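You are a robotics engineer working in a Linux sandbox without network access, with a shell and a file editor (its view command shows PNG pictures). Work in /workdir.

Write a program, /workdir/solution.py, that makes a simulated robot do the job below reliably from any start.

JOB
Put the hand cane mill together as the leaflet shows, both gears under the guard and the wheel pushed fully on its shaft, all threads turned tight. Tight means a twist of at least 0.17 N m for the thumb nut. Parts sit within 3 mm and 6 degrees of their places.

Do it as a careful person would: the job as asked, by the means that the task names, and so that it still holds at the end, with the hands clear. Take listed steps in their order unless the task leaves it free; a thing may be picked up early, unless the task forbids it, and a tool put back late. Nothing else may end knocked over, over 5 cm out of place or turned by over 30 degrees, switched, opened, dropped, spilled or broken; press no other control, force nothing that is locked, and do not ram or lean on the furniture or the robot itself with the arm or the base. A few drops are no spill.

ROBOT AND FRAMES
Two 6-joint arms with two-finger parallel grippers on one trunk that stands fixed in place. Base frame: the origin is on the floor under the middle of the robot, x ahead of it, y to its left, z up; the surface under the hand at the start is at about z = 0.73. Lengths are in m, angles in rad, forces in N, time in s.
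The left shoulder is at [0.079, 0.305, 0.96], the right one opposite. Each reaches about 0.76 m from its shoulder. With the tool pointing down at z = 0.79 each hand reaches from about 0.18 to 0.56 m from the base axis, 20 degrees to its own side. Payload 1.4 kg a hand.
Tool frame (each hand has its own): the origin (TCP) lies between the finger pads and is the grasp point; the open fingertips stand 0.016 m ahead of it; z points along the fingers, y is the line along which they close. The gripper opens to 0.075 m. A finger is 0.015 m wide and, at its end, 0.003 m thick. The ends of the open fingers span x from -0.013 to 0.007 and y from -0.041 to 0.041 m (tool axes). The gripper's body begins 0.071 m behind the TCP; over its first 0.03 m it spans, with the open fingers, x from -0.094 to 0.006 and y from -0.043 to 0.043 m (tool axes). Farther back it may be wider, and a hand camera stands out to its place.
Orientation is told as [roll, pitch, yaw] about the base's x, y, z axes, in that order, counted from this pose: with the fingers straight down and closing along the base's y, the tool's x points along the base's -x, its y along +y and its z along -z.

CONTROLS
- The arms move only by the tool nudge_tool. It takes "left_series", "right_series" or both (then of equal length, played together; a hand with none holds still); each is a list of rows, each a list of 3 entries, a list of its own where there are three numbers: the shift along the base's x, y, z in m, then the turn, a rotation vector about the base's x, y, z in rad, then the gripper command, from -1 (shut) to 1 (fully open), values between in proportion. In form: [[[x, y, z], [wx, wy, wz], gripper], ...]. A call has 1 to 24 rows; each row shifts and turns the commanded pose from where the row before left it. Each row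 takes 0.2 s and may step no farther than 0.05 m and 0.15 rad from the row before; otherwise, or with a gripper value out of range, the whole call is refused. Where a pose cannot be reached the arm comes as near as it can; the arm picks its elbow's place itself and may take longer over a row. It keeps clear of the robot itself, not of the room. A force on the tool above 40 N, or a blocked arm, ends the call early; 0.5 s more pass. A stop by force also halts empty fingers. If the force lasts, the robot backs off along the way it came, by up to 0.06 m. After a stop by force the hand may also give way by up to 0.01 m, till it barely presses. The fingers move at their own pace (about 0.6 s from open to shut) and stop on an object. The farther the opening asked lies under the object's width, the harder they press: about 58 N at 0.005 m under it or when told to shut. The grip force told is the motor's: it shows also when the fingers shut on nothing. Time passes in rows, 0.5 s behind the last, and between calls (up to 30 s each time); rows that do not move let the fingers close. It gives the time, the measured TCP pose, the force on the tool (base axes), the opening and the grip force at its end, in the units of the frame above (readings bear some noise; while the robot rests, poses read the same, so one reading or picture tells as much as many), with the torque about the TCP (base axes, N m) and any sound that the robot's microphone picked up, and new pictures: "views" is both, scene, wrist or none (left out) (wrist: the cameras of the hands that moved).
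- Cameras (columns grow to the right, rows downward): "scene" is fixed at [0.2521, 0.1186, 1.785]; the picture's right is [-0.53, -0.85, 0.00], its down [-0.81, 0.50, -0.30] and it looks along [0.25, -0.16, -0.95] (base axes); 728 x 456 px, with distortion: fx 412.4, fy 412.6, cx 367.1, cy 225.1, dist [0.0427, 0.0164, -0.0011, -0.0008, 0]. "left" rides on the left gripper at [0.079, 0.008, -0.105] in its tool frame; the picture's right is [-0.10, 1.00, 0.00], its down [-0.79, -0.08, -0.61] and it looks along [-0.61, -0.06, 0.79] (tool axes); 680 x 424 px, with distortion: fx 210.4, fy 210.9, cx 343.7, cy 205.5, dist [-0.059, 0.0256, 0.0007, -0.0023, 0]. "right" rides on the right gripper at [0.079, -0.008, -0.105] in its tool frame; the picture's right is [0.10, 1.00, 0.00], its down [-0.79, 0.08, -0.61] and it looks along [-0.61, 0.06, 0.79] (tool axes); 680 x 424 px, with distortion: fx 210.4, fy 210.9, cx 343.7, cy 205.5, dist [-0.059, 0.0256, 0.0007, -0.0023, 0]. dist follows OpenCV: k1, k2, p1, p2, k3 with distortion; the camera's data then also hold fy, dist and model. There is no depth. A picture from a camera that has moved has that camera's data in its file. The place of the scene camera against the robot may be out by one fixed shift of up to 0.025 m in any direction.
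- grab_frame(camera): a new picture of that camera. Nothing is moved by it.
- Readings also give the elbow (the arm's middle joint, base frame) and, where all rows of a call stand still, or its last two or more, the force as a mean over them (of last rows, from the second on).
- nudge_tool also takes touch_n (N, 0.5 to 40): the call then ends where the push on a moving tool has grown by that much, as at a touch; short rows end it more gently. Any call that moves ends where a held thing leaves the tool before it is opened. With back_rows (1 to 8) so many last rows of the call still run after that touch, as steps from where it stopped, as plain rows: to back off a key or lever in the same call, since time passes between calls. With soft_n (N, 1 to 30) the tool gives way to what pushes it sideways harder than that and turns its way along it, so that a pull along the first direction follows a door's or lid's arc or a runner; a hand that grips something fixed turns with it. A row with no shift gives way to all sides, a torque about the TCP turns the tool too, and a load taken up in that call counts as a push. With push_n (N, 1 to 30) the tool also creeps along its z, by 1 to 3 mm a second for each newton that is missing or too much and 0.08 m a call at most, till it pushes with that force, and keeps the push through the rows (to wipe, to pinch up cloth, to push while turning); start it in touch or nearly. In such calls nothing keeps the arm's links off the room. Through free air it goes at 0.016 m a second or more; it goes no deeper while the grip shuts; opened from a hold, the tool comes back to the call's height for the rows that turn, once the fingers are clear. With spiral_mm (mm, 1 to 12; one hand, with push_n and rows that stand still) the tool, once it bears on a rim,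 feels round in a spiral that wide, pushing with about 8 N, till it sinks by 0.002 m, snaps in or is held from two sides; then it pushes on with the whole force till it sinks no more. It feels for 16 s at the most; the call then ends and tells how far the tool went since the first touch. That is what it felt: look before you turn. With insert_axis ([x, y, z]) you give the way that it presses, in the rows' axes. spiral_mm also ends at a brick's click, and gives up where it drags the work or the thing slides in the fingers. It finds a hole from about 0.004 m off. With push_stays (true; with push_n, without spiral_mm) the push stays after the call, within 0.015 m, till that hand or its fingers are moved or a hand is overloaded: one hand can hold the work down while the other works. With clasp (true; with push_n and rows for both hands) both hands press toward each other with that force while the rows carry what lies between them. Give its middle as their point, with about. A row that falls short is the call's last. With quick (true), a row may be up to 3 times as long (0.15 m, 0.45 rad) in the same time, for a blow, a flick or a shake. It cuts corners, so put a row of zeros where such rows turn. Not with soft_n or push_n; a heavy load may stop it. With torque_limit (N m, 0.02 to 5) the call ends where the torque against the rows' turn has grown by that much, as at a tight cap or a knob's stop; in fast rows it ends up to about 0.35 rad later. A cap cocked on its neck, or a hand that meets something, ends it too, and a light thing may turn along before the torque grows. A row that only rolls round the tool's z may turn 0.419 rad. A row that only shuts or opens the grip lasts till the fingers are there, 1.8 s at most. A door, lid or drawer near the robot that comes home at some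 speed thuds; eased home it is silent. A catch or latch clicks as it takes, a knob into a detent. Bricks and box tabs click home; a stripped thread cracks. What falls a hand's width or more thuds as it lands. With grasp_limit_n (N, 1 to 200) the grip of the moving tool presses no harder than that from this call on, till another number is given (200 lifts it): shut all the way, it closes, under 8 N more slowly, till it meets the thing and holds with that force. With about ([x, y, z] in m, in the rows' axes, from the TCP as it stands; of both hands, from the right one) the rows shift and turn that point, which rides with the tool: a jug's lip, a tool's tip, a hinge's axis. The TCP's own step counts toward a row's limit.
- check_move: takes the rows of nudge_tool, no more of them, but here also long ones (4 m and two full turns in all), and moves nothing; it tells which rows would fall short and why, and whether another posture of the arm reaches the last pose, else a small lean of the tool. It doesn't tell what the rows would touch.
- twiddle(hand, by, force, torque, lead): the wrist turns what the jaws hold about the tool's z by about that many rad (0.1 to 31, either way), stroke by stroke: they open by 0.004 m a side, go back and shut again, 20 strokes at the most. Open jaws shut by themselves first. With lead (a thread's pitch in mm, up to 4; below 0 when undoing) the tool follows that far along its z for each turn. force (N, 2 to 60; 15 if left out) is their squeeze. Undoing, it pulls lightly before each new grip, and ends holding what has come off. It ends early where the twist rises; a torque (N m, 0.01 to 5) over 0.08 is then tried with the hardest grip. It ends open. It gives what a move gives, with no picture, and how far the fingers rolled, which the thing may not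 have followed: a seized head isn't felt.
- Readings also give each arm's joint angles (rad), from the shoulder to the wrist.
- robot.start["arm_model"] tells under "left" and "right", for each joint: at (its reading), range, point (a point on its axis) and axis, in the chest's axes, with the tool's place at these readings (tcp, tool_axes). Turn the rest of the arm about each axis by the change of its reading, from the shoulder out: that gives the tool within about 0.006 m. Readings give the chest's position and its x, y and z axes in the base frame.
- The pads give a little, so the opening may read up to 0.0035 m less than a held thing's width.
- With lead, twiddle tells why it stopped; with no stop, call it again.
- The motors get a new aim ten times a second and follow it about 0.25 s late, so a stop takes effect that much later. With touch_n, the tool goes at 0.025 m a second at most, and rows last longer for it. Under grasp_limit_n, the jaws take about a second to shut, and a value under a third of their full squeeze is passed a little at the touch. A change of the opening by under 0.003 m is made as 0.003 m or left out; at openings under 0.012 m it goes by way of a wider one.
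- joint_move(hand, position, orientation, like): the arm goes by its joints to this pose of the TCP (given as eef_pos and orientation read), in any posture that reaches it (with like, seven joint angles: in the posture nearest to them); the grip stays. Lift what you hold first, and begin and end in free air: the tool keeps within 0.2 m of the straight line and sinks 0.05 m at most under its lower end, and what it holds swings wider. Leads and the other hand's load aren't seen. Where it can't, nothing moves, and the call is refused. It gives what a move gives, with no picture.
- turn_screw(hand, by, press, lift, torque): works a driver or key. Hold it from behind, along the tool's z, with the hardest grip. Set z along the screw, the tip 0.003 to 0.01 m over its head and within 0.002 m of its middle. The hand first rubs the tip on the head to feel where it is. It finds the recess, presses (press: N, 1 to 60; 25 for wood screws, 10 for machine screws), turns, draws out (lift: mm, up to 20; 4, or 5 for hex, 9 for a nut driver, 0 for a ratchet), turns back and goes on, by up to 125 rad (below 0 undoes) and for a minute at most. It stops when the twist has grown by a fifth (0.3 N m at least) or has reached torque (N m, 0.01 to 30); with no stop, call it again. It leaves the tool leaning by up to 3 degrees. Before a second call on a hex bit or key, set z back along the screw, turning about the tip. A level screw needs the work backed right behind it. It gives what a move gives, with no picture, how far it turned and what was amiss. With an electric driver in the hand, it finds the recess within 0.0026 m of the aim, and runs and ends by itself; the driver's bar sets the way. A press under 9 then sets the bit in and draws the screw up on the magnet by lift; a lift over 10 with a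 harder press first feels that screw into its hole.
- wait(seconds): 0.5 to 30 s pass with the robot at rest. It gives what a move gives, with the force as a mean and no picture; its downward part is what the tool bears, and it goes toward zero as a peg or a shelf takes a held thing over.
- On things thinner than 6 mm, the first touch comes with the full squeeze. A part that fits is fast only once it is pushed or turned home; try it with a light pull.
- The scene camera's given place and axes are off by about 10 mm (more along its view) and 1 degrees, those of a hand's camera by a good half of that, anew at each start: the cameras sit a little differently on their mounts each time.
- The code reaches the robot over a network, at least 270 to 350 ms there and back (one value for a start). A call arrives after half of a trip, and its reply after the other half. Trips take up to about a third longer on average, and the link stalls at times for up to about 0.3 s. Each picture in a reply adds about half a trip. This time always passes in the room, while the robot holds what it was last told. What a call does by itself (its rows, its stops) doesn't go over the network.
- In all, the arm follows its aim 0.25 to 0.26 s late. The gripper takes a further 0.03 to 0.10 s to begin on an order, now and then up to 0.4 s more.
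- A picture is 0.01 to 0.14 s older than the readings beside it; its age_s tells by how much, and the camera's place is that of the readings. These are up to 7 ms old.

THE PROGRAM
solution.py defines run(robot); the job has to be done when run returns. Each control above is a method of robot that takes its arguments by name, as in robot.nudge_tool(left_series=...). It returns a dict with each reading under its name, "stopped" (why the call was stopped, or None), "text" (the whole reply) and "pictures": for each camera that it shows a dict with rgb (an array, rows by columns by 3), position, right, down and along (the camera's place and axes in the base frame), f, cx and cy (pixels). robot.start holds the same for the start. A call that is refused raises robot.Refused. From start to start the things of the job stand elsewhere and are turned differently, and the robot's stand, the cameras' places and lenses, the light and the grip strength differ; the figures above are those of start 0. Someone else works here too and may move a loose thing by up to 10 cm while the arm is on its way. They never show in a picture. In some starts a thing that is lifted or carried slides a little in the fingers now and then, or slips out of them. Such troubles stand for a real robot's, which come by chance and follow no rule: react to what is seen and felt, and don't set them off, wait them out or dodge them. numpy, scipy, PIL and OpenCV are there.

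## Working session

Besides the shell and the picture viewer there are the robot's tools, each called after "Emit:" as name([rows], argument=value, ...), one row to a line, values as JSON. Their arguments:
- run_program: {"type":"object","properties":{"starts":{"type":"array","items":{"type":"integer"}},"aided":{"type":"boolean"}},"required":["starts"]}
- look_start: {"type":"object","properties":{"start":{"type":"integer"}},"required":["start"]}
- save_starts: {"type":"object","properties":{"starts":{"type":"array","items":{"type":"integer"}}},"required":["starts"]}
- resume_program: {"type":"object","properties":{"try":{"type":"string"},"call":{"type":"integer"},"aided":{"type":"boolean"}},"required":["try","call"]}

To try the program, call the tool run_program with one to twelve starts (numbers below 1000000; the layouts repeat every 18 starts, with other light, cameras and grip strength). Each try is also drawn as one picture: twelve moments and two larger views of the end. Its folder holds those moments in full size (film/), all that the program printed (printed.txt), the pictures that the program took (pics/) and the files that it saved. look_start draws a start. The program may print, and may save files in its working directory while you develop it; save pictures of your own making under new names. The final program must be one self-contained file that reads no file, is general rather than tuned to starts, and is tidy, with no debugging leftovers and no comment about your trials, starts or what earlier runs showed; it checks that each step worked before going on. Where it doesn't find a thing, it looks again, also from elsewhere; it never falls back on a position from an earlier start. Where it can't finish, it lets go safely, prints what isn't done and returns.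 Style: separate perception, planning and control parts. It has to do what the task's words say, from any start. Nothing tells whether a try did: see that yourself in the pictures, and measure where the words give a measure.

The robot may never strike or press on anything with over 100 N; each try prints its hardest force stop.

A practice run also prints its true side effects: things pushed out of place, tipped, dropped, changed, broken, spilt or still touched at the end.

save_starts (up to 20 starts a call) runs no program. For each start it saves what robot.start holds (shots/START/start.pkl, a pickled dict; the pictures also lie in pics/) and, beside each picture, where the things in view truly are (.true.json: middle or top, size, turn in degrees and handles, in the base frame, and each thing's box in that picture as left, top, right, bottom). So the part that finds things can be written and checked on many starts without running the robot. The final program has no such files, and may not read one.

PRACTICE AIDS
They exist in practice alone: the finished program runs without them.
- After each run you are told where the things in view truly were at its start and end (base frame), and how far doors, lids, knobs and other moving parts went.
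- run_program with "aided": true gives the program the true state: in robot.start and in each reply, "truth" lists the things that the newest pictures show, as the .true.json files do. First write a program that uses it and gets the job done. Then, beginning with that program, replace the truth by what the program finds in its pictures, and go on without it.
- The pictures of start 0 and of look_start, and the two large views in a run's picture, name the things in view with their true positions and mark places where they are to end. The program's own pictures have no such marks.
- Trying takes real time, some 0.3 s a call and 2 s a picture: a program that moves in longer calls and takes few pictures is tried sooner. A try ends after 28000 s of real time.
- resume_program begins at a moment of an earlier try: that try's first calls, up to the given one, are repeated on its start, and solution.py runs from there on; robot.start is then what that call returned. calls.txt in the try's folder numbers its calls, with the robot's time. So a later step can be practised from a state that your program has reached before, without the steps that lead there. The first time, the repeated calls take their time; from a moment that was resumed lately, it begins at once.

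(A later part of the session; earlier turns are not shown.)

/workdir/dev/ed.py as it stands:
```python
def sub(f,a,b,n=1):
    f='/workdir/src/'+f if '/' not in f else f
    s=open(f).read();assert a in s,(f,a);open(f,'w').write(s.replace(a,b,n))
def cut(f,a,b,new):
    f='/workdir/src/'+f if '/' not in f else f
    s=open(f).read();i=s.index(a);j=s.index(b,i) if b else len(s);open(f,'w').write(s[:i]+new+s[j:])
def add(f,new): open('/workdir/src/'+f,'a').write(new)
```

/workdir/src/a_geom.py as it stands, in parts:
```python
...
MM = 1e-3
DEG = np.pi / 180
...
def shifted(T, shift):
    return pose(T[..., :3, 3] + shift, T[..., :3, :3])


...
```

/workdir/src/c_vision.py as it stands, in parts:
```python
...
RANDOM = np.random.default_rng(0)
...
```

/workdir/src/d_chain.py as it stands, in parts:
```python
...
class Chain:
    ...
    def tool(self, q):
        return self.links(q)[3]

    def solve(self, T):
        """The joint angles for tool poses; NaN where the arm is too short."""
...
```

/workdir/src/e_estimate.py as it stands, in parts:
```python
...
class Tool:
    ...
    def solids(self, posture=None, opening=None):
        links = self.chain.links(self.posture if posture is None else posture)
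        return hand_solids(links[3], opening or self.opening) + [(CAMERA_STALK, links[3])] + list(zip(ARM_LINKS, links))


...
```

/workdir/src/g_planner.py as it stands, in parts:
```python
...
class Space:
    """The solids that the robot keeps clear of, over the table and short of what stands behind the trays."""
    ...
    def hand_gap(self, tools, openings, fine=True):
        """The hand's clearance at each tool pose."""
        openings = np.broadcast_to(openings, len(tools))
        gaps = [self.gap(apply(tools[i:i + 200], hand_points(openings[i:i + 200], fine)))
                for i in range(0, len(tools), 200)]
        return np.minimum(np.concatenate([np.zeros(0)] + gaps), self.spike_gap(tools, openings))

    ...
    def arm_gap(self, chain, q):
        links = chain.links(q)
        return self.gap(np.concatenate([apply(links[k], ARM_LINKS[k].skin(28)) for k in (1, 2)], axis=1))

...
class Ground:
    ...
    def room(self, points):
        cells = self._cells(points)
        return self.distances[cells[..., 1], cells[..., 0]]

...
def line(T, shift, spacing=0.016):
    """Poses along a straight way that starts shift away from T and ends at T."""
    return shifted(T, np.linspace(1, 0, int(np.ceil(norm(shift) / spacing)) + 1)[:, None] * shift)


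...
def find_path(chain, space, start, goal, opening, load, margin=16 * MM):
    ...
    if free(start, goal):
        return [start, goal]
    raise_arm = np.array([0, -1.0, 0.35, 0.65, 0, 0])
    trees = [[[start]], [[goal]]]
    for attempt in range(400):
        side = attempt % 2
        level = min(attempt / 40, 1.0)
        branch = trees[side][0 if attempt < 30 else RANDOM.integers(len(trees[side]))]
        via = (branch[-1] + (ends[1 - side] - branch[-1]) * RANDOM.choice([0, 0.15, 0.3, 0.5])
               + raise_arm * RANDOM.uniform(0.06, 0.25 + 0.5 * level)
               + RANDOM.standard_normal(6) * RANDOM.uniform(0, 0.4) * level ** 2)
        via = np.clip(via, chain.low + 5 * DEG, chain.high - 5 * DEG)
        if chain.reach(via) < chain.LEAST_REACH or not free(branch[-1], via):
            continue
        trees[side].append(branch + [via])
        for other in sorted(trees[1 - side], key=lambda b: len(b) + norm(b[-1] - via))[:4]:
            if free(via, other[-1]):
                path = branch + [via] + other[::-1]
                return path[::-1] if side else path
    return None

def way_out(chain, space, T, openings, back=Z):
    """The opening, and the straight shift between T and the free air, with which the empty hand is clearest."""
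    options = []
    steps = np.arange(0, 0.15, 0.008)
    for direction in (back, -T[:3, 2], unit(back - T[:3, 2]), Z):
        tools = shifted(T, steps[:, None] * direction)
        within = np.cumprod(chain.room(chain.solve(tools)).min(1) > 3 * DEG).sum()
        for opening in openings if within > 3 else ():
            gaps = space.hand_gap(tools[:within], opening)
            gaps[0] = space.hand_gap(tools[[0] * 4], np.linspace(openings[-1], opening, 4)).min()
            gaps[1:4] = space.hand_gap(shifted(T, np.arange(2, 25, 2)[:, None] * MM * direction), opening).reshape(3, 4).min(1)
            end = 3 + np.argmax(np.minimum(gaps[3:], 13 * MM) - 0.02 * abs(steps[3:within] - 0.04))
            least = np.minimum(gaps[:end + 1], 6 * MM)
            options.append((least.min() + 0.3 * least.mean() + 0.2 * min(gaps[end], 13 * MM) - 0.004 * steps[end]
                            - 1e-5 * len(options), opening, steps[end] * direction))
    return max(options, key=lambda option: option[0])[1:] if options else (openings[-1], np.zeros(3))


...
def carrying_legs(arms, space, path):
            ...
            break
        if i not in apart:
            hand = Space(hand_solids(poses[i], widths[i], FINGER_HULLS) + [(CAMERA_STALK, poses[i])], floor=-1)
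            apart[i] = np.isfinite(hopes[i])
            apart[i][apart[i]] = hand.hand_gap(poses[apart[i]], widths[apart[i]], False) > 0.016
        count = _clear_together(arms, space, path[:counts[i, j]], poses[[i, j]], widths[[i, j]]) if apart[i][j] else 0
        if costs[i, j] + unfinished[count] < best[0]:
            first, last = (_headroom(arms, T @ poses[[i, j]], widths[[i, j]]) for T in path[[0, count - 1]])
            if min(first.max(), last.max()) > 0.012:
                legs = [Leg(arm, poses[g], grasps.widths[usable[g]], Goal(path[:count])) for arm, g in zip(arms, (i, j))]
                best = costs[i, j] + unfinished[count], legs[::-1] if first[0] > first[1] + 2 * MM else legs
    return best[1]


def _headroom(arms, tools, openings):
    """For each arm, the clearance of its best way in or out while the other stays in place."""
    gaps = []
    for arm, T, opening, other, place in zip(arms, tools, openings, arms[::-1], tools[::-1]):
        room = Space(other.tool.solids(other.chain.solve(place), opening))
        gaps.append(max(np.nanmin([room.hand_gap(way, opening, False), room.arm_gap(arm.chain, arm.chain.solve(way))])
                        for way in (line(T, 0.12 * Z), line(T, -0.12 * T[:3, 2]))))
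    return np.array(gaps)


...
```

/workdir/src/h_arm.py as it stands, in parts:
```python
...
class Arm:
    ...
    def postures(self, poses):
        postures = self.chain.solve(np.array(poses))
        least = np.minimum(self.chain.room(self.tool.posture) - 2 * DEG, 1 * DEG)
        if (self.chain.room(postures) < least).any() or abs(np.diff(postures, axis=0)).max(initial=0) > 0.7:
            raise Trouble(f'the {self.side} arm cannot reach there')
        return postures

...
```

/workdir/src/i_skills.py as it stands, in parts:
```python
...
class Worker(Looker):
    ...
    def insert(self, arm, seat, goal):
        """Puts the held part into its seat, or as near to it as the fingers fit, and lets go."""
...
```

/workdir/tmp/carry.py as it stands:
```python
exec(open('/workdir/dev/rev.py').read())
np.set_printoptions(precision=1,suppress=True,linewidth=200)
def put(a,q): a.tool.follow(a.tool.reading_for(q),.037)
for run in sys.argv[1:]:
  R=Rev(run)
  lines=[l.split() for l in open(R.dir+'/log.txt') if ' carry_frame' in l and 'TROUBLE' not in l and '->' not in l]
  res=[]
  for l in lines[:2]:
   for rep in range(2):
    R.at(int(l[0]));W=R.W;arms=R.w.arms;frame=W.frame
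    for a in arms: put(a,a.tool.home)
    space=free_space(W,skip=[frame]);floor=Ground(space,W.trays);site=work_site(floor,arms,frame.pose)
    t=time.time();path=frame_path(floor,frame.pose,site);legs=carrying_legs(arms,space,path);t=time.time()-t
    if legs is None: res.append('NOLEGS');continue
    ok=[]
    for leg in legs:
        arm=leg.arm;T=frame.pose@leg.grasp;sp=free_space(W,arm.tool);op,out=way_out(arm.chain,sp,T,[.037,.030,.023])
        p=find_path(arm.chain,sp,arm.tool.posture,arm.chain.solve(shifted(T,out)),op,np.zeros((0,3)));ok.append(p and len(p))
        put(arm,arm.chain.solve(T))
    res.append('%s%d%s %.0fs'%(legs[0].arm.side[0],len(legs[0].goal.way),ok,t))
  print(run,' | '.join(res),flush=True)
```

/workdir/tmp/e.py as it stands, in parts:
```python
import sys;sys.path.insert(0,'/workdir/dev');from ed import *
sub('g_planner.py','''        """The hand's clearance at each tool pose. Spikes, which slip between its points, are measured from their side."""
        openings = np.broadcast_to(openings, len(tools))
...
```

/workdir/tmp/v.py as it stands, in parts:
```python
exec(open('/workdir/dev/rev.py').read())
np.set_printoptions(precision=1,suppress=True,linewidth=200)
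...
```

```bash
cd /workdir; python - <<'E'
import sys;sys.path.insert(0,'/workdir/dev')
from ed import *
sub('g_planner.py','''        via = (branch[-1] + (ends[1 - side] - branch[-1]) * RANDOM.choice([0, 0.15, 0.3, 0.5])
               + raise_arm * RANDOM.uniform(0.06, 0.25 + 0.5 * level)
               + RANDOM.standard_normal(6) * RANDOM.uniform(0, 0.4) * level ** 2)
        via = np.clip(via, chain.low + 5 * DEG, chain.high - 5 * DEG)
''','''        step = ((ends[1 - side] - branch[-1]) * RANDOM.choice([0, 0.15, 0.3, 0.5])
                + raise_arm * RANDOM.uniform(0.06 - 0.3 * (attempt > 80), 0.25 + 0.5 * level)
                + RANDOM.standard_normal(6) * RANDOM.uniform(0, 0.4) * level ** 2)
        step *= RANDOM.choice([0.25, 0.5, 1]) if attempt > 80 else 1
        via = np.clip(branch[-1] + step, chain.low + 5 * DEG, chain.high - 5 * DEG)
''')
sub('g_planner.py','''        within = np.cumprod(chain.room(chain.solve(tools)).min(1) > 3 * DEG).sum()
        for opening in openings if within > 3 else ():
            gaps = space.hand_gap(tools[:within], opening)
            gaps[0] = space.hand_gap(tools[[0] * 4], np.linspace(openings[-1], opening, 4)).min()
            gaps[1:4] = space.hand_gap(shifted(T, np.arange(2, 25, 2)[:, None] * MM * direction), opening).reshape(3, 4).min(1)
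''','''        postures, near = chain.solve(tools), shifted(T, np.arange(2, 25, 2)[:, None] * MM * direction)
        within = np.cumprod(chain.room(postures).min(1) > 3 * DEG).sum()
        for opening in openings if within > 3 else ():
            gaps = space.hand_gap(tools[:within], opening)
            gaps[0] = space.hand_gap(tools[[0] * 4], np.linspace(openings[-1], opening, 4)).min()
            gaps[1:4] = space.hand_gap(near, opening).reshape(3, 4).min(1)
            gaps = np.minimum(gaps, space.arm_gap(chain, postures[:within]) - 3 * MM)
''')
E
python tmp/v.py; python tmp/carry.py 031_start42 031_start60 031_start65
```

```text
right op 37.0 out [ 0.  0. 48.] goal [-20.   51.3  50.4  60.4  89.   -3. ] grasp [-53.1 -22.4 117.7] [ 29.6   8.9 -95.1] [-91.1 -27.4 -30.9]
left op 37.0 out [ 0.  0. 40.] goal [ 52.8  44.6  89.   -0.7 153.   39.7] grasp [ 53.1  30.  113.9] [ 91.1  27.4 -30.9] [-29.6  -8.9 -95.1]
031_start42 ['right', 'left'] 29 / 53 [3, 4] 5.4s
right op 37.0 out [ 0.  0. 48.] goal [-20.   51.3  50.4  60.4  89.   -3. ] grasp [-53.1 -22.4 117.7] [ 29.6   8.9 -95.1] [-91.1 -27.4 -30.9]
left op 37.0 out [ 0.  0. 40.] goal [ 52.8  44.6  89.   -0.7 153.   39.7] grasp [ 53.1  30.  113.9] [ 91.1  27.4 -30.9] [-29.6  -8.9 -95.1]
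hand [12.9 15.5 15.5 17.2 21.  21.  21.  21.  21.  21.  21.  21.  18.5 18.2 18.  17.9 17.7 17.6 17.5]
arm [ 24.   22.9  15.6   8.2   3.3   0.2  -3.  -10.4 -17.8 -23.6 -26.8 -29.9 -31.3 -28.4 -25.4 -21.5 -14.4 -10.7  -7.8]
room [28.5 28.5 28.5 28.5 28.5 28.5 28.5 28.5 28.5 28.5 28.5 28.5 28.5 28.5 28.5 28.5 28.5 28.5 28.5]
hand [ 12.9  13.7  14.8  18.3  21.   21.   21.   21.   21.   21.   21.   21.   21.   21.   16.    8.7   1.4  -5.9 -13.2]
arm [24.  23.9 23.2 22.1 20.9 19.7 18.5 17.2 16.  14.7 13.7 13.6 10.9  7.4  4.   0.3 -2.6 -5.7 -7.7]
room [28.5 27.9 27.3 26.7 26.1 25.5 24.9 24.4 23.8 23.3 22.8 22.3 21.9 21.5 21.1 20.7 20.4 20.2 20. ]
hand [12.9  6.2  0.2 -2.9  4.4 11.  18.3 21.  21.  21.  21.  21.  21.  21.  21.  21.  21.  21.  21. ]
arm [24. 24. 24. 24. 24. 24. 24. 24. 24. 24. 24. 24. 24. 24. 24. 24. 24. 24. 24.]
room [28.5 29.  29.4 29.9 30.4 30.9 31.4 31.9 32.5 33.1 33.7 34.3 35.  35.7 36.4 37.1 37.8 38.6 39.4]
hand [ 12.9  10.8   8.7  10.5  17.7  21.   21.   21.   21.   21.   21.   21.   21.   14.    6.   -2.  -10.  -18.  -26. ]
arm [24.  24.  24.  24.  24.  24.  24.  24.  24.  24.  21.3 17.2 13.4 10.1  7.9  7.2  6.9  3.9 -0.5]
room [28.5 28.  27.4 26.9 26.3 25.7 25.2 24.6 24.1 23.6 23.1 22.6 22.1 21.7 21.3 20.9 20.6 20.3 20. ]
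031_start42 ['right', 'left'] 33 / 53 [3, None] 3.9s
031_start42 r29[3, 4] 4s | r33[3, None] 4s | r26[3, 3] 4s | r33[3, None] 4s
031_start60 r21[3, 4] 4s | r26[4, 4] 4s | l53[3, 2] 3s | l53[3, 2] 3s
031_start65 l23[3, 3] 4s | l16[2, 3] 4s | l27[4, 3] 15s | l27[3, 2] 15s
```

```bash
cd /workdir; python - <<'E'
import sys;sys.path.insert(0,'/workdir/dev')
from ed import *
sub('g_planner.py','''    """For each arm, the clearance of its best way in or out while the other stays in place."""
    gaps = []
    for arm, T, opening, other, place in zip(arms, tools, openings, arms[::-1], tools[::-1]):
        room = Space(other.tool.solids(other.chain.solve(place), opening))
        gaps.append(max(np.nanmin([room.hand_gap(way, opening, False), room.arm_gap(arm.chain, arm.chain.solve(way))])
                        for way in (line(T, 0.12 * Z), line(T, -0.12 * T[:3, 2]))))
    return np.array(gaps)
''','''    """For each arm, its clearance on the way down to its place while the other is already in place."""
    gaps = []
    for arm, T, opening, other, place in zip(arms, tools, openings, arms[::-1], tools[::-1]):
        room, way = Space(other.tool.solids(other.chain.solve(place), opening)), line(T, 0.1 * Z)
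        gaps.append(np.nanmin([room.hand_gap(way, opening, False), room.arm_gap(arm.chain, arm.chain.solve(way))]))
    return np.array(gaps)
''')
sub('g_planner.py','min(first.max(), last.max()) > 0.012','min(first.max(), last.max()) > 0.01')
E
(python tmp/carry.py 031_start41 031_start42 031_start43 031_start51 031_start56 031_start58 031_start60 031_start63 031_start65 > tmp/c1.txt &
python tmp/carry.py 029_start26 029_start28 029_start30 029_start34 029_start37 030_start39 030_start50 030_start54 023_start13 023_start17 > tmp/c2.txt; wait); cat tmp/c1.txt tmp/c2.txt
```

```text
031_start41 r20[4, 2] 4s | l17[3, 2] 2s | r35[3, 3] 5s | l46[3, 4] 5s
031_start42 r23[2, 3] 3s | l23[3, 2] 5s | l24[4, 2] 3s | r27[2, 4] 3s
031_start43 l53[2, 3] 3s | l53[2, 3] 3s
031_start51 r51[3, 3] 4s | r51[3, 3] 3s | l53[3, 3] 2s | l53[3, 3] 2s
031_start56 l33[4, 3] 4s | l27[3, 3] 4s | l47[2, 3] 12s | l47[2, 3] 18s
031_start58 l53[3, 3] 2s | l53[3, 3] 2s
031_start60 r27[2, 3] 4s | r24[2, 7] 4s | r53[2, 3] 2s | r53[2, 3] 3s
031_start63 l50[3, 3] 2s | l50[3, 3] 3s
031_start65 l20[2, 4] 4s | l23[2, 3] 4s | r27[3, 3] 16s | r27[3, 3] 12s
029_start26 l47[3, 2] 6s | l47[3, 2] 4s | l53[2, 3] 2s | l53[2, 3] 2s
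029_start28 l53[3, 3] 2s | l53[3, 3] 2s
029_start30 l29[3, 3] 13s | l27[3, 3] 13s | r41[2, 3] 4s | r41[2, 4] 5s
029_start34 l40[2, 3] 3s | l40[2, 3] 4s
029_start37 r53[3, 3] 5s | r53[3, 3] 5s
030_start39 r28[3, 5] 10s | l32[4, 3] 10s | l53[3, 2] 2s | l53[3, 2] 3s
030_start50 l41[3, 3] 9s | l41[3, 3] 9s | l53[2, 3] 2s | l53[2, 3] 3s
030_start54 l41[2, 3] 13s | l41[2, 3] 11s | l53[3, 3] 3s | l53[3, 2] 3s
023_start13 l24[3, 3] 7s | l32[3, 3] 7s | r53[2, 3] 3s | r53[2, 3] 4s
023_start17 l27[2, 3] 2s | l33[2, 3] 3s | l53[3, 3] 5s | l53[3, 3] 4s
```

```bash
cd /workdir; L(){ sed -E 's/(lef|rig)[0-9]:[0-9\/]+ //g; s/ +/ /g; s/\[ /[/g' runs/$1/log.txt | awk -v a=$2 -v b=$3 '$1>=a && $1<=b' | grep -v MOVED | grep -Ev "${4:-zzzz}" | cut -c1-${W:-170}; }; L 031_start41 978 1100 " > | look " | head -90; grep MOVED runs/031_start41/log.txt | awk '$1>900 && $1<1100' | cut -c1-150 | head -5
```

```text
980 = True
980 = True
980 TRUTH jui[-1 -1 26]t0 hal[-53 -1 54]t0 dou[-53 0 89]t0 hal[-52 -1 124]t180 hal[53 0 54]t0 dou[53 0 89]t0 hal[53 0 124]t180 sho[-6 0 66]t90 lon[8 -1 112]t90 top[1 -1 1
980 CHECKPOINT 11 call 980 t 1561 cpu 162
980 install thumb nut
980 get_free
980 fetch thumb_nut6 thumb nut 
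980 route L 0.3
980 pick thumb_nut6 left w25 g[0. -0. 24.] z[0 0 -100] seat 
980 close_on thumb_nut6 left w25 g[0. -0. 24.] z[0 0 -100] seat
984 TROUBLE close_on the thumb nut is not where it was
984 TROUBLE pick the thumb nut is not where it was
984 TROUBLE fetch the thumb nut is not where it was
984 recover 
984 get_free
984 locate thumb_nut6
984 search thumb_nut6 [442.8 434.8 750. ] 0.33
984 -> fit 0.81/45[455.1 380.5 747.4] fit 0.77/43[455.1 380.5 747.5] fit 0.55/68[457.3 380.2 754.1]
984 inspect [455.1 380.5 747.4] 0.08886
987 search thumb_nut6 [455.1 380.5 747.4] 0.12
987 -> fit 0.83/35[455.5 380.5 745.8] fit 0.59/52[457.2 381.1 753.6] fit 0.57/41[462.4 382.5 743.1]
987 adopt thumb_nut6 fit 0.83/35
987 inspect [455.5 380.5 745.8] 0.07082 
989 search thumb_nut6 [455. 379.3 747.4] 0.025
989 -> fit 0.82/37[455. 379.6 748. ] fit 0.79/39[455. 379.8 748.1] fit 0.68/42[455.7 374.6 751.5]
989 inspect [442.8 434.8 750. ] 0.08886
991 search thumb_nut6 [442.8 434.8 750. ] 0.12
991 -> fit 0.83/34[454.7 380.8 748.6] fit 0.84/32[454.6 380.5 747.5] fit 0.83/27[455. 379.8 746.6]
991 adopt thumb_nut6 fit 0.83/34
991 inspect [454.7 380.8 748.6] 0.07082 
993 search thumb_nut6 [455. 380.5 747.9] 0.025
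993 -> fit 0.84/38[455.2 380.7 747.4] fit 0.84/38[455.2 380.7 747.6] fit 0.62/45[459.4 386.5 745.1]
995 search thumb_nut6 [442.8 434.8 750. ] 0.16
995 -> fit 0.42/20[457.5 384. 745. ]
995 search thumb_nut6 [442.8 434.8 750. ] 0.8
995 ->
995 inspect [420. 530. 750.] 0.08886
997 search thumb_nut6 [420. 530. 750.] 0.12
997 -> fit 0.39/26[497.4 567.1 734.6] fit 0.35/35[494.1 560.9 743.7] fit 0.32/25[492.8 561.4 747.3]
997 inspect [570. 380. 750.] 0.08886
999 search thumb_nut6 [570. 380. 750.] 0.12
999 -> fit 0.79/64[455.5 381. 748.5] fit 0.77/63[455.3 381.1 748.7] fit 0.58/96[454.7 380.2 759.9]
999 adopt thumb_nut6 fit 0.79/64
999 inspect [455.5 381. 748.5] 0.07082 
1001 search thumb_nut6 [454.7 381.1 748. ] 0.025
1001 -> fit 0.80/36[454.5 381.4 746.4] fit 0.81/35[454.3 381.4 746.4] fit 0.56/55[454. 382.7 755. ]
1001 inspect [570. 530. 750.] 0.08886
1003 search thumb_nut6 [570. 530. 750.] 0.12
1003 -> fit 0.36/29[657.5 557.8 749.3] fit 0.33/31[666.9 566.8 739.8] fit 0.32/34[661.6 560.2 745.1]
1003 inspect [270. 380. 750.] 0.08886
1005 search thumb_nut6 [270. 380. 750.] 0.12
1005 -> fit 0.14/32[228.8 446.2 745.5] fit 0.12/31[227.5 464.7 745.5] fit 0.08/26[225.1 475.1 742.9]
1005 inspect [270. 530. 750.] 0.08886
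1007 search thumb_nut6 [270. 530. 750.] 0.12
1007 -> fit 0.22/33[272.6 565. 751.2] fit 0.20/36[273.9 568. 736.2] fit 0.20/41[293.5 568.3 738.6]
1007 inspect [420. 230. 750.] 0.08886
1009 search thumb_nut6 [420. 230. 750.] 0.12
1009 -> fit 0.12/32[396.8 207.5 752.5] fit 0.11/32[408.2 212.7 751.2] fit 0.13/45[407.1 214.2 749.3]
1009 inspect [570. 230. 750.] 0.08886
1011 search thumb_nut6 [570. 230. 750.] 0.12
1011 -> fit 0.22/25[581.4 162.2 740.3] fit 0.21/30[577.7 186.1 739.9] fit 0.21/42[562.1 174.6 751.8]
1011 inspect [270. 230. 750.] 0.08886
1013 search thumb_nut6 [270. 230. 750.] 0.12
1013 -> fit 0.12/21[221.3 331.7 746.2] fit 0.09/23[222.8 318. 741.2] fit 0.07/39[261.7 154.3 742.5]
1013 inspect [720. 380. 750.] 0.08886
1015 search thumb_nut6 [720. 380. 750.] 0.12
1015 -> fit 0.10/27[606.8 408.1 751.5] fit 0.10/39[650.4 445.1 746.8] fit 0.08/35[654.2 435.7 747.4]
1015 inspect [720. 530. 750.] 0.08886
1017 search thumb_nut6 [720. 530. 750.] 0.12
1017 -> fit 0.34/37[662.2 566.9 733.8] fit 0.34/33[727.1 561.3 745.9] fit 0.33/35[732.2 568.1 738.8]
1017 inspect [720. 230. 750.] 0.08886
1020 search thumb_nut6 [720. 230. 750.] 0.12
1020 -> fit 0.14/36[676.1 203.5 737.1] fit 0.14/42[664.2 213.7 746.7] fit 0.12/29[745.3 323.8 745.6]
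1020 inspect [420. 80. 750.] 0.08886
1025 search thumb_nut6 [420. 80. 750.] 0.12
1025 -> fit 0.77/54[399.8 74.8 888.7] fit 0.19/36[431.8 21.4 742. ] fit 0.14/24[435.7 -9.8 743.1]
1025 adopt thumb_nut6 fit 0.77/54
1025 inspect [399.8 74.8 888.7] 0.07082 
1028 search thumb_nut6 [399.7 74.8 888.2] 0.025
1028 ->
1028 inspect [570. 80. 750.] 0.08886
1030 search thumb_nut6 [570. 80. 750.] 0.12
1030 -> fit 0.13/36[545. 177.6 744.1] fit 0.13/41[516.1 180. 738.7] fit 0.15/60[454.4 84.9 755.7]
1030 inspect [270. 80. 750.] 0.08886
1033 search thumb_nut6 [270. 80. 750.] 0.12
1033 -> fit 0.12/31[285.6 -20.4 740.5] fit 0.12/43[284.1 1. 747.7] fit 0.10/38[301.8 -14.5 749.2]
1033 inspect [720. 80. 750.] 0.08886
1037 search thumb_nut6 [720. 80. 750.] 0.12
1037 -> fit 0.19/27[646.5 69.4 737.2] fit 0.14/27[648.1 69.4 736.4] fit 0.14/48[604.5 103.9 749.7]
1037 inspect [420. -70. 750.] 0.08886
982      MOVED thumb nut [442. 435. 749.] [454. 380. 749.] tilt 0
1006     MOVED tea cup [430. 758. 771.] [378. 810. 771.] tilt 0
1007      MOVED tea cup [378. 810. 771.] [430. 758. 771.] tilt 0
1007      MOVED tea cup [430. 758. 771.] [378. 810. 771.] tilt 0
1021     MOVED tea cup [378. 810. 771.] [430. 758. 771.] tilt 0
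```

```bash
cd /workdir; cat src/f_world.py
```

```text
# ======================================================================================
# Perception: searching the pictures for things
# ======================================================================================
COLOURS = (BLUE, BRASS, RED, YELLOW)


def some_of(rows, count):
    return rows[np.linspace(0, len(rows) - 1, min(count, len(rows))).astype(int)]


def paint_marks(members, count):
    """About count points (x, y, z, paint) inside the coloured solids of a group, as many for each member."""
    marks = [np.c_[apply(T, shape.marks[:, :3]), shape.marks[:, 3]][np.isin(shape.marks[:, 3], COLOURS)]
             for shape, T in members]
    return np.vstack([some_of(m, count // max(sum(len(m) > 0 for m in marks), 1)) for m in marks])


class Clues:
    """The paints and edges in a view that the known things do not account for."""

    def __init__(self, view, skip, middle):
        self.picture, self.to_camera = picture, to_camera = view.picture, inv(view.camera)
        self.scale = picture.focal[0] / norm(apply(to_camera, middle))
        free = np.ones((picture.height, picture.width), np.float32)
        for shape, T in in_camera(view, skip):
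            for corners in shape.corners[1 if shape.paints[0] == WHITE and len(shape.corners) > 1 else 0:]:
                points = apply(T, corners)
                if points[:, 2].min() > 0.005:
                    cv2.fillConvexPoly(free, cv2.convexHull(picture.project(points).round().astype(np.int32)), 0)
        self.free = free = cv2.erode(free, np.ones((3, 3)))
        blur = max(2 * MM * self.scale, 0.5)
        grain = cv2.GaussianBlur(picture.grain * free[..., None], (0, 0), blur) * np.hypot(1, blur)
        self.grain = grain / np.maximum(norm(grain), 1)[..., None]
        self.paints = {paint: cv2.GaussianBlur(picture.paints[paint] * free, (0, 0), blur) for paint in COLOURS}

    def _at(self, image, points):
        pixels = self.picture.project(points)
        return np.concatenate([self.picture.sample(image, pixels[i:i + 30000]) for i in range(0, len(pixels), 30000)])

    def interest(self, kind, points):
        """How much of the kind's paint, or else how many edges, there are around each point."""
        image = self.paints[kind.paint] if kind.paint in COLOURS else norm(self.grain) ** 2
        image = cv2.GaussianBlur(image, (0, 0), 0.35 * kind.shape.radius * self.scale)
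        return self._at(image, apply(self.to_camera, points)[:, None])[:, 0]

    def paint_score(self, marks, poses):
        poses = (self.to_camera @ poses).astype(np.float32)
        return sum(self._at(self.paints[paint], apply(poses, marks[marks[:, 3] == paint, :3].astype(np.float32))).sum(1)
                   for paint in set(marks[:, 3])) / max(len(marks), 1)

    def edge_score(self, shape, poses, count):
        poses, edges = (self.to_camera @ poses).astype(np.float32), shape.edges
        index = np.r_[some_of(np.flatnonzero(~edges.smooth), count),
                      some_of(np.flatnonzero(edges.smooth), int(count * edges.smooth.sum() / (~edges.smooth).sum()))]
        points, along, normals = (v[index].astype(np.float32) for v in edges[:3])
        eye = inv(poses)[:, :3, 3].astype(np.float32)
        front = [eye @ n.T > (n * points).sum(1) for n in (normals[:, 0], normals[:, 1])]
        weight = np.where(front[0] != front[1], 1, 0.5 * (front[0] & ~edges.smooth[index]))
        ends = [apply(poses, points + k * along) for k in (0, 1e-3)]
        u, v = np.moveaxis(ends[1][..., :2] / ends[1][..., 2:] - ends[0][..., :2] / ends[0][..., 2:], -1, 0)
        grain = self._at(self.grain, ends[0])
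        agree = (grain[..., 0] * (v * v - u * u) - grain[..., 1] * 2 * u * v) / (u * u + v * v + 1e-12)
        return (weight * agree).sum(1) / weight.sum(1)


def resting_turns(kind, beds, step):
    """The poses, about its middle, in which a thing can rest, leaving out those that look alike."""
    found = []
    for bed in beds:
        alike = (abs((bed @ kind.twins)[:, 2, :3] - bed[2, :3]).max(1) < 0.01).sum()
        found += [flat_pose(0, 0, 0, yaw) @ bed for yaw in np.arange(0, 2 * np.pi / alike - 1e-3, step)]
    return np.array(found)


def apart(kind, A, B):
    """The largest distance between like points of a thing in the poses A (an array) and B."""
    corners = kind.shape.middle + np.vstack([np.diag(kind.shape.high - kind.shape.low), np.zeros(3)]) / 2
    return norm(apply(A[:, None] @ kind.twins, corners) - apply(B, corners)).max(-1).min(-1)


def find(kind, views, places, skip, beds, contents=(), most_places=1200, tries=10):
    """The fits, best first, of a thing with its contents that rests at one of the places (points on a support)."""
    clues = [Clues(view, skip, places.mean(0)) for view in views]
    if len(places) > most_places:
        lifted = places + Z * min(kind.shape.high - kind.shape.low) / 2
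        places = places[np.argsort(-sum(clue.interest(kind, lifted) for clue in clues))[:most_places]]
    members = [(kind.shape, SAME)] + [(k.shape, T) for k, T in contents]
    poses = resting_turns(kind, beds, min(15 * DEG, 0.011 / kind.shape.radius))
    poses = shifted(poses[None], places[:, None]).reshape(-1, 4, 4)
    for mark_count, edge_count, keep in ((14, 0 if len(paint_marks(members, 14)) else 16, 30000), (28, 30, 2500),
                                         (60, 150, 400)):
        sample = paint_marks(members, mark_count)
        score = np.concatenate([sum(clue.paint_score(sample, batch)
                                    + (clue.edge_score(kind.shape, batch, edge_count) if edge_count else 0)
                                    for clue in clues) for batch in np.array_split(poses, len(poses) // 4000 + 1)])
        poses = poses[np.argsort(-score)[:keep]]
    fits = []
    while len(poses) and len(fits) < tries:
        T = poses[0]
        poses = poses[apart(kind, poses, T) > max(0.3 * kind.shape.radius, 0.008)]
        turn = min(6, 0.3 / kind.shape.radius)
        doubt = scatter((3, 3, 7), (turn / 2, turn / 2, turn), T[:3, :3])
        fits.append(fit(views, members, T, doubt, skip))
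    return sorted((f for f in fits if f.count), key=lambda f: -merit(f))


def crease_contrast(view, shaft):
    """How clear an edge the view shows along the roller's hexagon end, for each of 30 turns of its six creases."""
    picture, angles = view.picture, np.arange(180) * 2 * DEG
    outward, T = np.c_[0 * angles, np.cos(angles), np.sin(angles)], inv(view.camera) @ shaft.pose
    points = apply(T, (7 * outward[:, None] + np.arange(72, 91, 2)[:, None] * X) * MM)
    hidden = first_hits(in_camera(view, [shaft]), unit(points).reshape(-1, 3))[0].reshape(180, -1) < norm(points)
    facing = ramp(-(outward @ T[:3, :3].T * unit(points[:, 0])).sum(1), 0.6, 0.8)
    pixels = picture.project(points)
    along = unit(pixels[:, -1] - pixels[:, 0])[:, :, None, None]
    slope = picture.sample(picture.slope_y, pixels) * along[:, 0] - picture.sample(picture.slope_x, pixels) * along[:, 1]
    contrast = facing * norm((slope * (picture.shows(points) & ~hidden)[..., None]).mean(1))
    return contrast.reshape(6, 30).sum(0) / (facing.reshape(6, 30).sum(0) + 0.2)


def evidence(found):
    return (found.score - 0.25) * found.count


def merit(found):
    return (found.score - 0.25) * found.count ** 0.5


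# ======================================================================================
# Perception: what is known of the room
# ======================================================================================
SIDES = ('left', 'right')
CREDIBLE = 0.44
Shot = namedtuple('Shot', 'name picture camera')


def credible(found):
    return found.score > CREDIBLE and found.count >= 20


def nudges(body):
    """The ways in which a thing may have been pushed along what it stands on."""
    return [scatter((s, s, 0.3), (0.3, 0.3, a), body.pose[:3, :3]) for s, a in ((2.5, 4), (7, 12))]


def slips(body):
    """The ways in which a held thing may have slid between the fingers."""
    return [scatter((s, 0.1 * s, s), (0.3 * a, a, 0.3 * a), body.local[:3, :3]) for s, a in ((1.5, 2.5), (5, 9))]


def middle_of(body):
    return apply(body.pose, body.kind.shape.middle)


def read_pose(reply, side):
    roll, pitch, yaw = reply[side + '_orientation']
    return pose(reply[side + '_eef_pos'], turns(Z, yaw) @ turns(Y, pitch) @ turns(X, roll) @ TOOL_DOWN)


def given_pose(data):
    return pose(data['position'], orthonormal(np.c_[data['right'], data['down'], data['along']]))


def ground(xs, ys, spacing):
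    return np.array(list(itertools.product(np.arange(*xs, spacing), np.arange(*ys, spacing), [TABLE])))


class World:
    """The arms, the cameras and the things of the job, kept up to date from readings and pictures."""

    def __init__(self, start):
        self.estimate = estimate = Estimate()
        chest = pose(start['chest position'], orthonormal(np.transpose(start['chest axes'])))
        self.tools = {side: Tool(estimate, Chain(start['arm_model'][side], chest)) for side in SIDES}
        self.follow(start)
        given = {name: given_pose(data) for name, data in start['pictures'].items()}
        self.mounts = {side: (inv(read_pose(start, side)) @ given[side], scatter((3.5, 3.5, 5.5), 0.35)) for side in SIDES}
        self.cameras = {side: Node(estimate, self.tools[side], *self.mounts[side]) for side in SIDES}
        self.cameras['scene'] = Node(estimate, None, given['scene'], scatter((14, 14, 20), 0.9))
        self.frame = Body(estimate, FRAME)
        self.trays = [Body(estimate, kind) for kind in KIT]
        self.kit = {tray: [(Body(estimate, kind), T) for kind, T in KIT[tray.kind]] for tray in self.trays}
        self.parts = [body for tray in self.trays for body, _ in self.kit[tray]]
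        self.bodies = [self.frame] + self.trays + self.parts
        self.shaft = next(body for body in self.parts if body.kind is LONG)
        self.finger_looks = dict.fromkeys(SIDES, 0)

    def follow(self, reply):
        for side, tool in self.tools.items():
            coarse = tool.chain.posture(reply[side + '_joint angles'])
            fine = tool.chain.solve(shifted(read_pose(reply, side), tool.chain.shift))
            tool.follow(fine if abs(fine - coarse).max() < 0.03 else coarse, reply[side + '_grip_width'])

    def forget(self, side):
        """Drops what has been learnt about how one arm and its camera are off."""
        self.tools[side].forget()
        self.cameras[side].reset(self.tools[side], *self.mounts[side])
        self.finger_looks[side] = 0

    def known(self):
        return [body for body in self.bodies if not body.lost]

    def back_edge(self):
        """How far ahead the trays end."""
        return max((apply(tray.pose, tray.kind.shape.vertices)[:, 0].max() for tray in self.trays if not tray.lost), default=0.7)

    def view(self, name, picture):
        solids = [(body, body.kind.shape, body.pose) for body in self.known()]
        solids += [(tool, shape, T) for tool in self.tools.values() for shape, T in tool.solids()
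                   if shape is not CAMERA_STALK or tool is not self.cameras[name].parent]
        return View(picture, self.cameras[name].pose, solids)

    def _correct(self, camera, node, found, floor):
        pull = found.pull + found.information @ step_between(node.pose, found.pose)
        self.estimate.correct(camera, node, found.information, pull, floor)

    def take_in(self, name, body, found, slack=0.0):
        """Corrects the estimate by a fit. Blur changes how large and how tilted a thing looks, so those count for less."""
        camera, shape = self.cameras[name], body.kind.shape
        ray = apply(inv(body.pose), camera.pose[:3, 3]) - shape.middle
        smallness, at_middle = norm(ray) / shape.radius, carried(pose(-shape.middle))
        blur = smallness * Z * norm(ray) * (1.0 if name == 'scene' else 1.4), smallness * (X + Y) * 0.011 / shape.radius
        floor = at_middle @ scatter(*blur, aligning(unit(ray), Z)) @ at_middle.T
        self._correct(camera, body, found, floor + scatter(0.12 + 0.8 * norm(ray) + 2 * slack, 0.08 + 0.5 * slack))

    def find_layout(self, name, picture):
        """Looks for whichever of the frame and the trays are not known yet."""
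        reaches = [((0.25, 0.75), (-0.5, 0.5), 0.005), ((0.38, 0.72), (0, 0.7), 0.008), ((0.38, 0.72), (-0.7, 0), 0.008)]
        for body, region in zip([self.frame] + self.trays, reaches):
            if body.lost:
                view, kind, contents = self.view(name, picture), body.kind, KIT.get(body.kind, ())
                fits = find(kind, [view], ground(*region), (), kind.every_bed, contents, 5000 if contents else 900, 4)
                if fits and fits[0].score > CREDIBLE:
                    T = fits[0].pose
                    body.reset(None, flat_pose(*T[:2, 3], TABLE, heading(T)), scatter((40, 40, 0.3), (0.05, 0.05, 5)))
                    self.take_in(name, body, fits[0], 1.0)
                    body.lost = False
                    for part, local in self.kit.get(body, ()):
                        part.reset(body, local, scatter((1.2, 1.2, 0.3), (0.4, 0.4, 1.5), local[:3, :3]))
                        part.lost = part.kind is CHUTE

    def _fit_fingers(self, name, picture):
        """Finds how the camera sits on its hand from the outline of the fingers."""
        tool, camera = self.tools[name], self.cameras[name]
        found = fit([self.view(name, picture)], hand_solids(SAME, tool.opening, FINGER_BLADES)[:2], tool.pose,
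                    self.estimate.doubt(camera, tool) + scatter(0.5, 0.1), [tool], rim_only=True)
        if found.score > 0.42:
            self._correct(camera, tool, found, scatter(1.2, 0.4))
            self.finger_looks[name] += 1

    def _blur(self, name, picture, body):
        """How many pixels the body may lie from where it is expected."""
        T = inv(self.cameras[name].pose) @ body.pose
        middle = carried(pose(body.kind.shape.middle))[:3]
        doubt = middle @ self.estimate.doubt(self.cameras[name], body) @ middle.T
        return np.sqrt(np.trace(doubt) / 2) * picture.focal[0] / norm(apply(T, body.kind.shape.middle))

    def _orient(self, name, picture, bodies):
        """Finds roughly where the camera is from the paints and then the edges of the bodies, as one rigid group."""
        anchor, view = bodies[0], self.view(name, picture)
        members = [(body.kind.shape, inv(anchor.pose) @ body.pose) for body in bodies]
        doubt = self.estimate.doubt(self.cameras[name], anchor)
        draws = 1.3 * RANDOM.standard_normal((12000, 6))
        steps = draws @ square_root(doubt).T
        poses = anchor.pose @ pose(steps[:, :3], Rotation.from_rotvec(steps[:, 3:]).as_matrix())
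        score = Clues(view, self.bodies, anchor.pose[:3, 3]).paint_score(paint_marks(members, 120), poses)
        for k in np.argsort(0.002 * (draws ** 2).sum(1) - score)[[0, 3, 10]]:
            found = fit([view], members, poses[k], 0.15 * doubt + scatter(2, 0.3), bodies)
            if found.score > CREDIBLE:
                return self.take_in(name, anchor, found, 0.7)

    @staticmethod
    def _best_fit(views, body, doubt, shifts):
        """A fit of the body where it is expected or, if that fits clearly better, moved by one of the shifts."""
        found, moved = fit(views, [(body.kind.shape, SAME)], body.pose, doubt, [body]), None
        for shift in shifts:
            other = fit(views, [(body.kind.shape, SAME)], body.pose, doubt + shift, [body])
            if (credible(other) and other.score > found.score + 0.03
                    and evidence(other) > evidence(found) + 0.1 * abs(evidence(found)) + min(7, 0.2 * other.count)):
                found, moved = other, shift
        return found, moved

    def measure(self, name, picture, body, shifts=()):
        """Fits one body, and takes the fit in if the picture bears it out.

        shifts lists covariances of ways in which it may have moved.
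        """
        doubt = self.estimate.doubt(self.cameras[name], body) * 1.5 + scatter(0.3, 0.15)
        found, moved = self._best_fit([self.view(name, picture)], body, doubt, shifts)
        if credible(found):
            if moved is not None:
                body.loosen(moved)
                body.unsure = True
            self.take_in(name, body, found)
        return found

    def triangulate(self, body, shots):
        """Settles how a thing sits in the hand from shots that both hands' cameras took of it as it is now."""
        views = [self.view(shot.name, shot.picture) for shot in shots]
        found = self._best_fit(views, body, scatter(1, 1.5), slips(body))[0]
        if credible(found):
            body.reset(body.parent, inv(body.parent.pose) @ found.pose, scatter(0.8, 1.0))
            for shot in shots:
                self.measure(shot.name, shot.picture, body)

    def look(self, name, picture, shifts=None):
        """Brings the estimate in line with a picture, and gives the fits of the bodies that it shows.

        shifts maps bodies that may have moved to the ways in which they may have.
        """
        camera, shifts = self.cameras[name], shifts or {}
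        if name in SIDES and self.finger_looks[name] < 2 and camera.parent.opening > 0.07:
            self._fit_fingers(name, picture)

        def size(body):
            points = apply(inv(camera.pose) @ body.pose, body.kind.shape.marks[:, :3])
            return picture.shows(points).mean() * body.kind.shape.radius / norm(points).mean()

        shown = sorted((body for body in self.known() if size(body) > 0.02), key=size, reverse=True)
        at_rest = [body for body in shown if not body.held]
        if len(at_rest) > 2 and min(self._blur(name, picture, body) for body in at_rest) > 4:
            self._orient(name, picture, at_rest[:12])
        shown.sort(key=lambda body: body in shifts and body is not self.frame)
        shifts = {self.frame: nudges(self.frame)[:1], **shifts}
        return {body: self.measure(name, picture, body, shifts.get(body, ()))
                for body in shown if self._blur(name, picture, body) < 9}

    def places(self, middle, radius, spacing=0.005):
        """Points near the middle on which a thing can rest: on the table, in the trays and on the frame's base."""
        points = ground(middle[0] + np.array([-radius, radius]), middle[1] + np.array([-radius, radius]), spacing)
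        points = points[(norm(points[:, :2] - middle[:2]) < radius) & (points[:, 0] > NEAR_EDGE)
                        & (points[:, 0] < self.back_edge() + 0.04)]
        for body, height in [(tray, TRAY_FLOOR) for tray in self.trays] + [(self.frame, FRAME_BASE)]:
            over = (abs(apply(inv(body.pose), points)[:, :2]) < body.kind.shape.high[:2]).all(1)
            points[over & (not body.lost), 2] = TABLE + height
        return points

    def search(self, body, shot, middle, radius):
        """Fits, best first, of a lost body near the middle: at rest, where it was last, or in a seat for its kind."""
        views = [self.view(shot.name, shot.picture)._replace(camera=shot.camera)]
        kind, places = body.kind, self.places(middle, radius)
        fits = find(kind, views, places, [body], kind.every_bed) if len(places) else []
        fits += [fit(views, [(kind.shape, SAME)], T, scatter(3, 4), [body])
                 for T in [body.pose] + [self.frame.pose @ seat.pose for seat in LEAFLET if seat.kind is kind]
                 if norm((apply(T, kind.shape.middle) - middle)[:2]) < radius]
        return sorted((f for f in fits if f.count >= 20 and self._has_room(body, f.pose)), key=merit, reverse=True)

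    def identify(self, shot, point, suspect):
        """Finds which lost part a close shot shows at a point, the suspect or one of another kind; gives it, or None."""
        rivals = [body for body in self.parts if body.lost and not body.held and body.kind is not suspect.kind]
        claims = [(found, body) for body in [suspect] + rivals for found in self.search(body, shot, point, 0.025)[:1]
                  if found.score > CREDIBLE + (0.11 if body.kind.paint in COLOURS else 0.14) and found.count >= 40]
        if not claims:
            return None
        found, body = max(claims, key=lambda claim: evidence(claim[0]))
        self.adopt(body, found)
        return body

    def _has_room(self, body, T):
        points = apply(T, body.kind.shape.marks[:, :3])
        return all((other.kind.shape.distance(apply(inv(other.pose), points)) < -3 * MM).mean() < 0.2
                   for other in self.known() if other is not body)

    def adopt(self, body, found):
        """Takes a fit as the pose of a body that was lost."""
        body.reset(None, found.pose, np.linalg.inv(found.information + np.linalg.inv(scatter(3, 4))) + scatter(2, 1.5))
        body.lost, body.seat = False, None
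        if (abs(apply(inv(self.frame.pose) @ body.pose, body.kind.shape.middle)[:2]) < (0.125, 0.085)).all():
            body.move_to(self.frame)

    def constrain(self, a, b, T, covariance):
        """Takes in that node b is at T in node a, give or take the covariance."""
        information = np.linalg.inv(covariance)
        pull = information @ step_between(self.estimate.relation(a, b)[0], T)
        self.estimate.correct(a, b, information, pull, np.zeros((6, 6)))

    def grasp(self, body, tool, grasp):
        """Closing fingers draw a thing to their middle and square it to their faces."""
        body.move_to(tool)
        body.seat, body.unsure = None, False
        body.loosen(scatter((0.3, 2.0, 0.3), (2.5, 0.6, 2.5), body.local[:3, :3]))
        self.constrain(body, tool, grasp, scatter((50, 0.5, 50), (0.8, 50, 0.8)))
        tool.load = min(body.kind.mass, 1.0)

    def release(self, body, parent=None):
        body.parent.load = 0.0
        body.move_to(parent)

    def load_of(self, tool):
        return next((body for body in self.parts if body.parent is tool), None)
```

```bash
cd /workdir; L(){ sed -E 's/(lef|rig)[0-9]:[0-9\/]+ //g; s/ +/ /g; s/\[ /[/g' runs/$1/log.txt | awk -v a=$2 -v b=$3 '$1>=a && $1<=b' | grep -v MOVED | grep -Ev "${4:-zzzz}" | cut -c1-${W:-170}; }; L 031_start41 1070 1100 " > " | head -40
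```

```text
1070 look right rig2:55/280
1070 search thumb_nut6 [570. -520. 750.] 0.12
1070 -> fit 0.17/35[595.3 -468. 745.1] fit 0.15/32[561.7 -430.6 733.3] fit 0.14/35[557.5 -441.6 732.1]
1070 inspect [270. -520. 750.] 0.08886
1072 look right rig2:57/61
1072 search thumb_nut6 [270. -520. 750.] 0.12
1072 -> fit 0.10/24[268. -441.3 741.7] fit 0.13/37[297.9 -435.7 744. ] fit 0.10/38[293.7 -440.9 744.1]
1072 inspect [720. -520. 750.] 0.08886
1074 look right rig2:62/152
1074 search thumb_nut6 [720. -520. 750.] 0.12
1074 -> fit 0.18/47[663.1 -563.5 749.6] fit 0.17/42[677.9 -550.1 746.7] fit 0.17/47[657.4 -568.5 750.6]
1074 TROUBLE locate the thumb nut is not to be found
1074 recover 
1074 get_free
1074 locate thumb_nut6
1074 search thumb_nut6 [399.8 74.8 750. ] 0.33
1074 ->
1074 inspect [399.8 74.8 750. ] 0.08886
1078 look left fra0:69/134 top16:69/202 sho7:71/37 jui8:78/108 thu14:67/87 han17:65/231 gea9:78/32
1078 search thumb_nut6 [399.8 74.8 750. ] 0.12
1078 -> fit 0.15/22[420.3 192. 751.6] fit 0.15/27[418.3 184.7 737.3] fit 0.13/36[423.4 179.2 743.9]
1080 look scene fra0:70/205 lon15:69/31 top16:72/73 gea9:63/48 jui8:62/36 han17:75/142 fee10:73/44
1080 search thumb_nut6 [399.8 74.8 750. ] 0.16
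1080 ->
1080 search thumb_nut6 [399.8 74.8 750. ] 0.8
1080 ->
1080 inspect [270. 80. 750.] 0.08886
1082 look right fra0:50/197 lon15:56/150 top16:70/288 sho7:59/59 jui8:56/113 dou4:58/37 hal5:53/24 hal13:28/22 gea9:64/107 thu14:64/77
1082 search thumb_nut6 [270. 80. 750.] 0.12
1082 -> fit 0.15/33[287.3 -17.4 749.8] fit 0.13/40[301.5 -14.3 749. ] fit 0.10/32[285.4 -18.9 742. ]
1082 inspect [420. -70. 750.] 0.08886
1084 look right fee10:65/128 fra0:67/125 gea9:64/120
1084 search thumb_nut6 [420. -70. 750.] 0.12
1084 -> fit 0.15/46[328.4 -11.1 763.8] fit 0.15/43[346.1 -35.9 735.7] fit 0.13/51[333.2 -26.5 738.6]
1084 inspect [420. 230. 750.] 0.08886
1087 look left fra0:68/268 lon15:73/37 top16:70/125 sho7:70/35 jui8:71/91 fee10:48/47 dou12:50/26 han17:66/125 thu14:72/102
1087 search thumb_nut6 [420. 230. 750.] 0.12
1087 -> fit 0.10/37[384.4 241.9 739.7] fit 0.10/37[384.8 228.7 735.3] fit 0.09/34[383.8 220.5 736.1]
1087 inspect [570. 80. 750.] 0.08886
1089 look left gea9:72/47 fee10:68/78 han17:64/314 rig2:74/313
```

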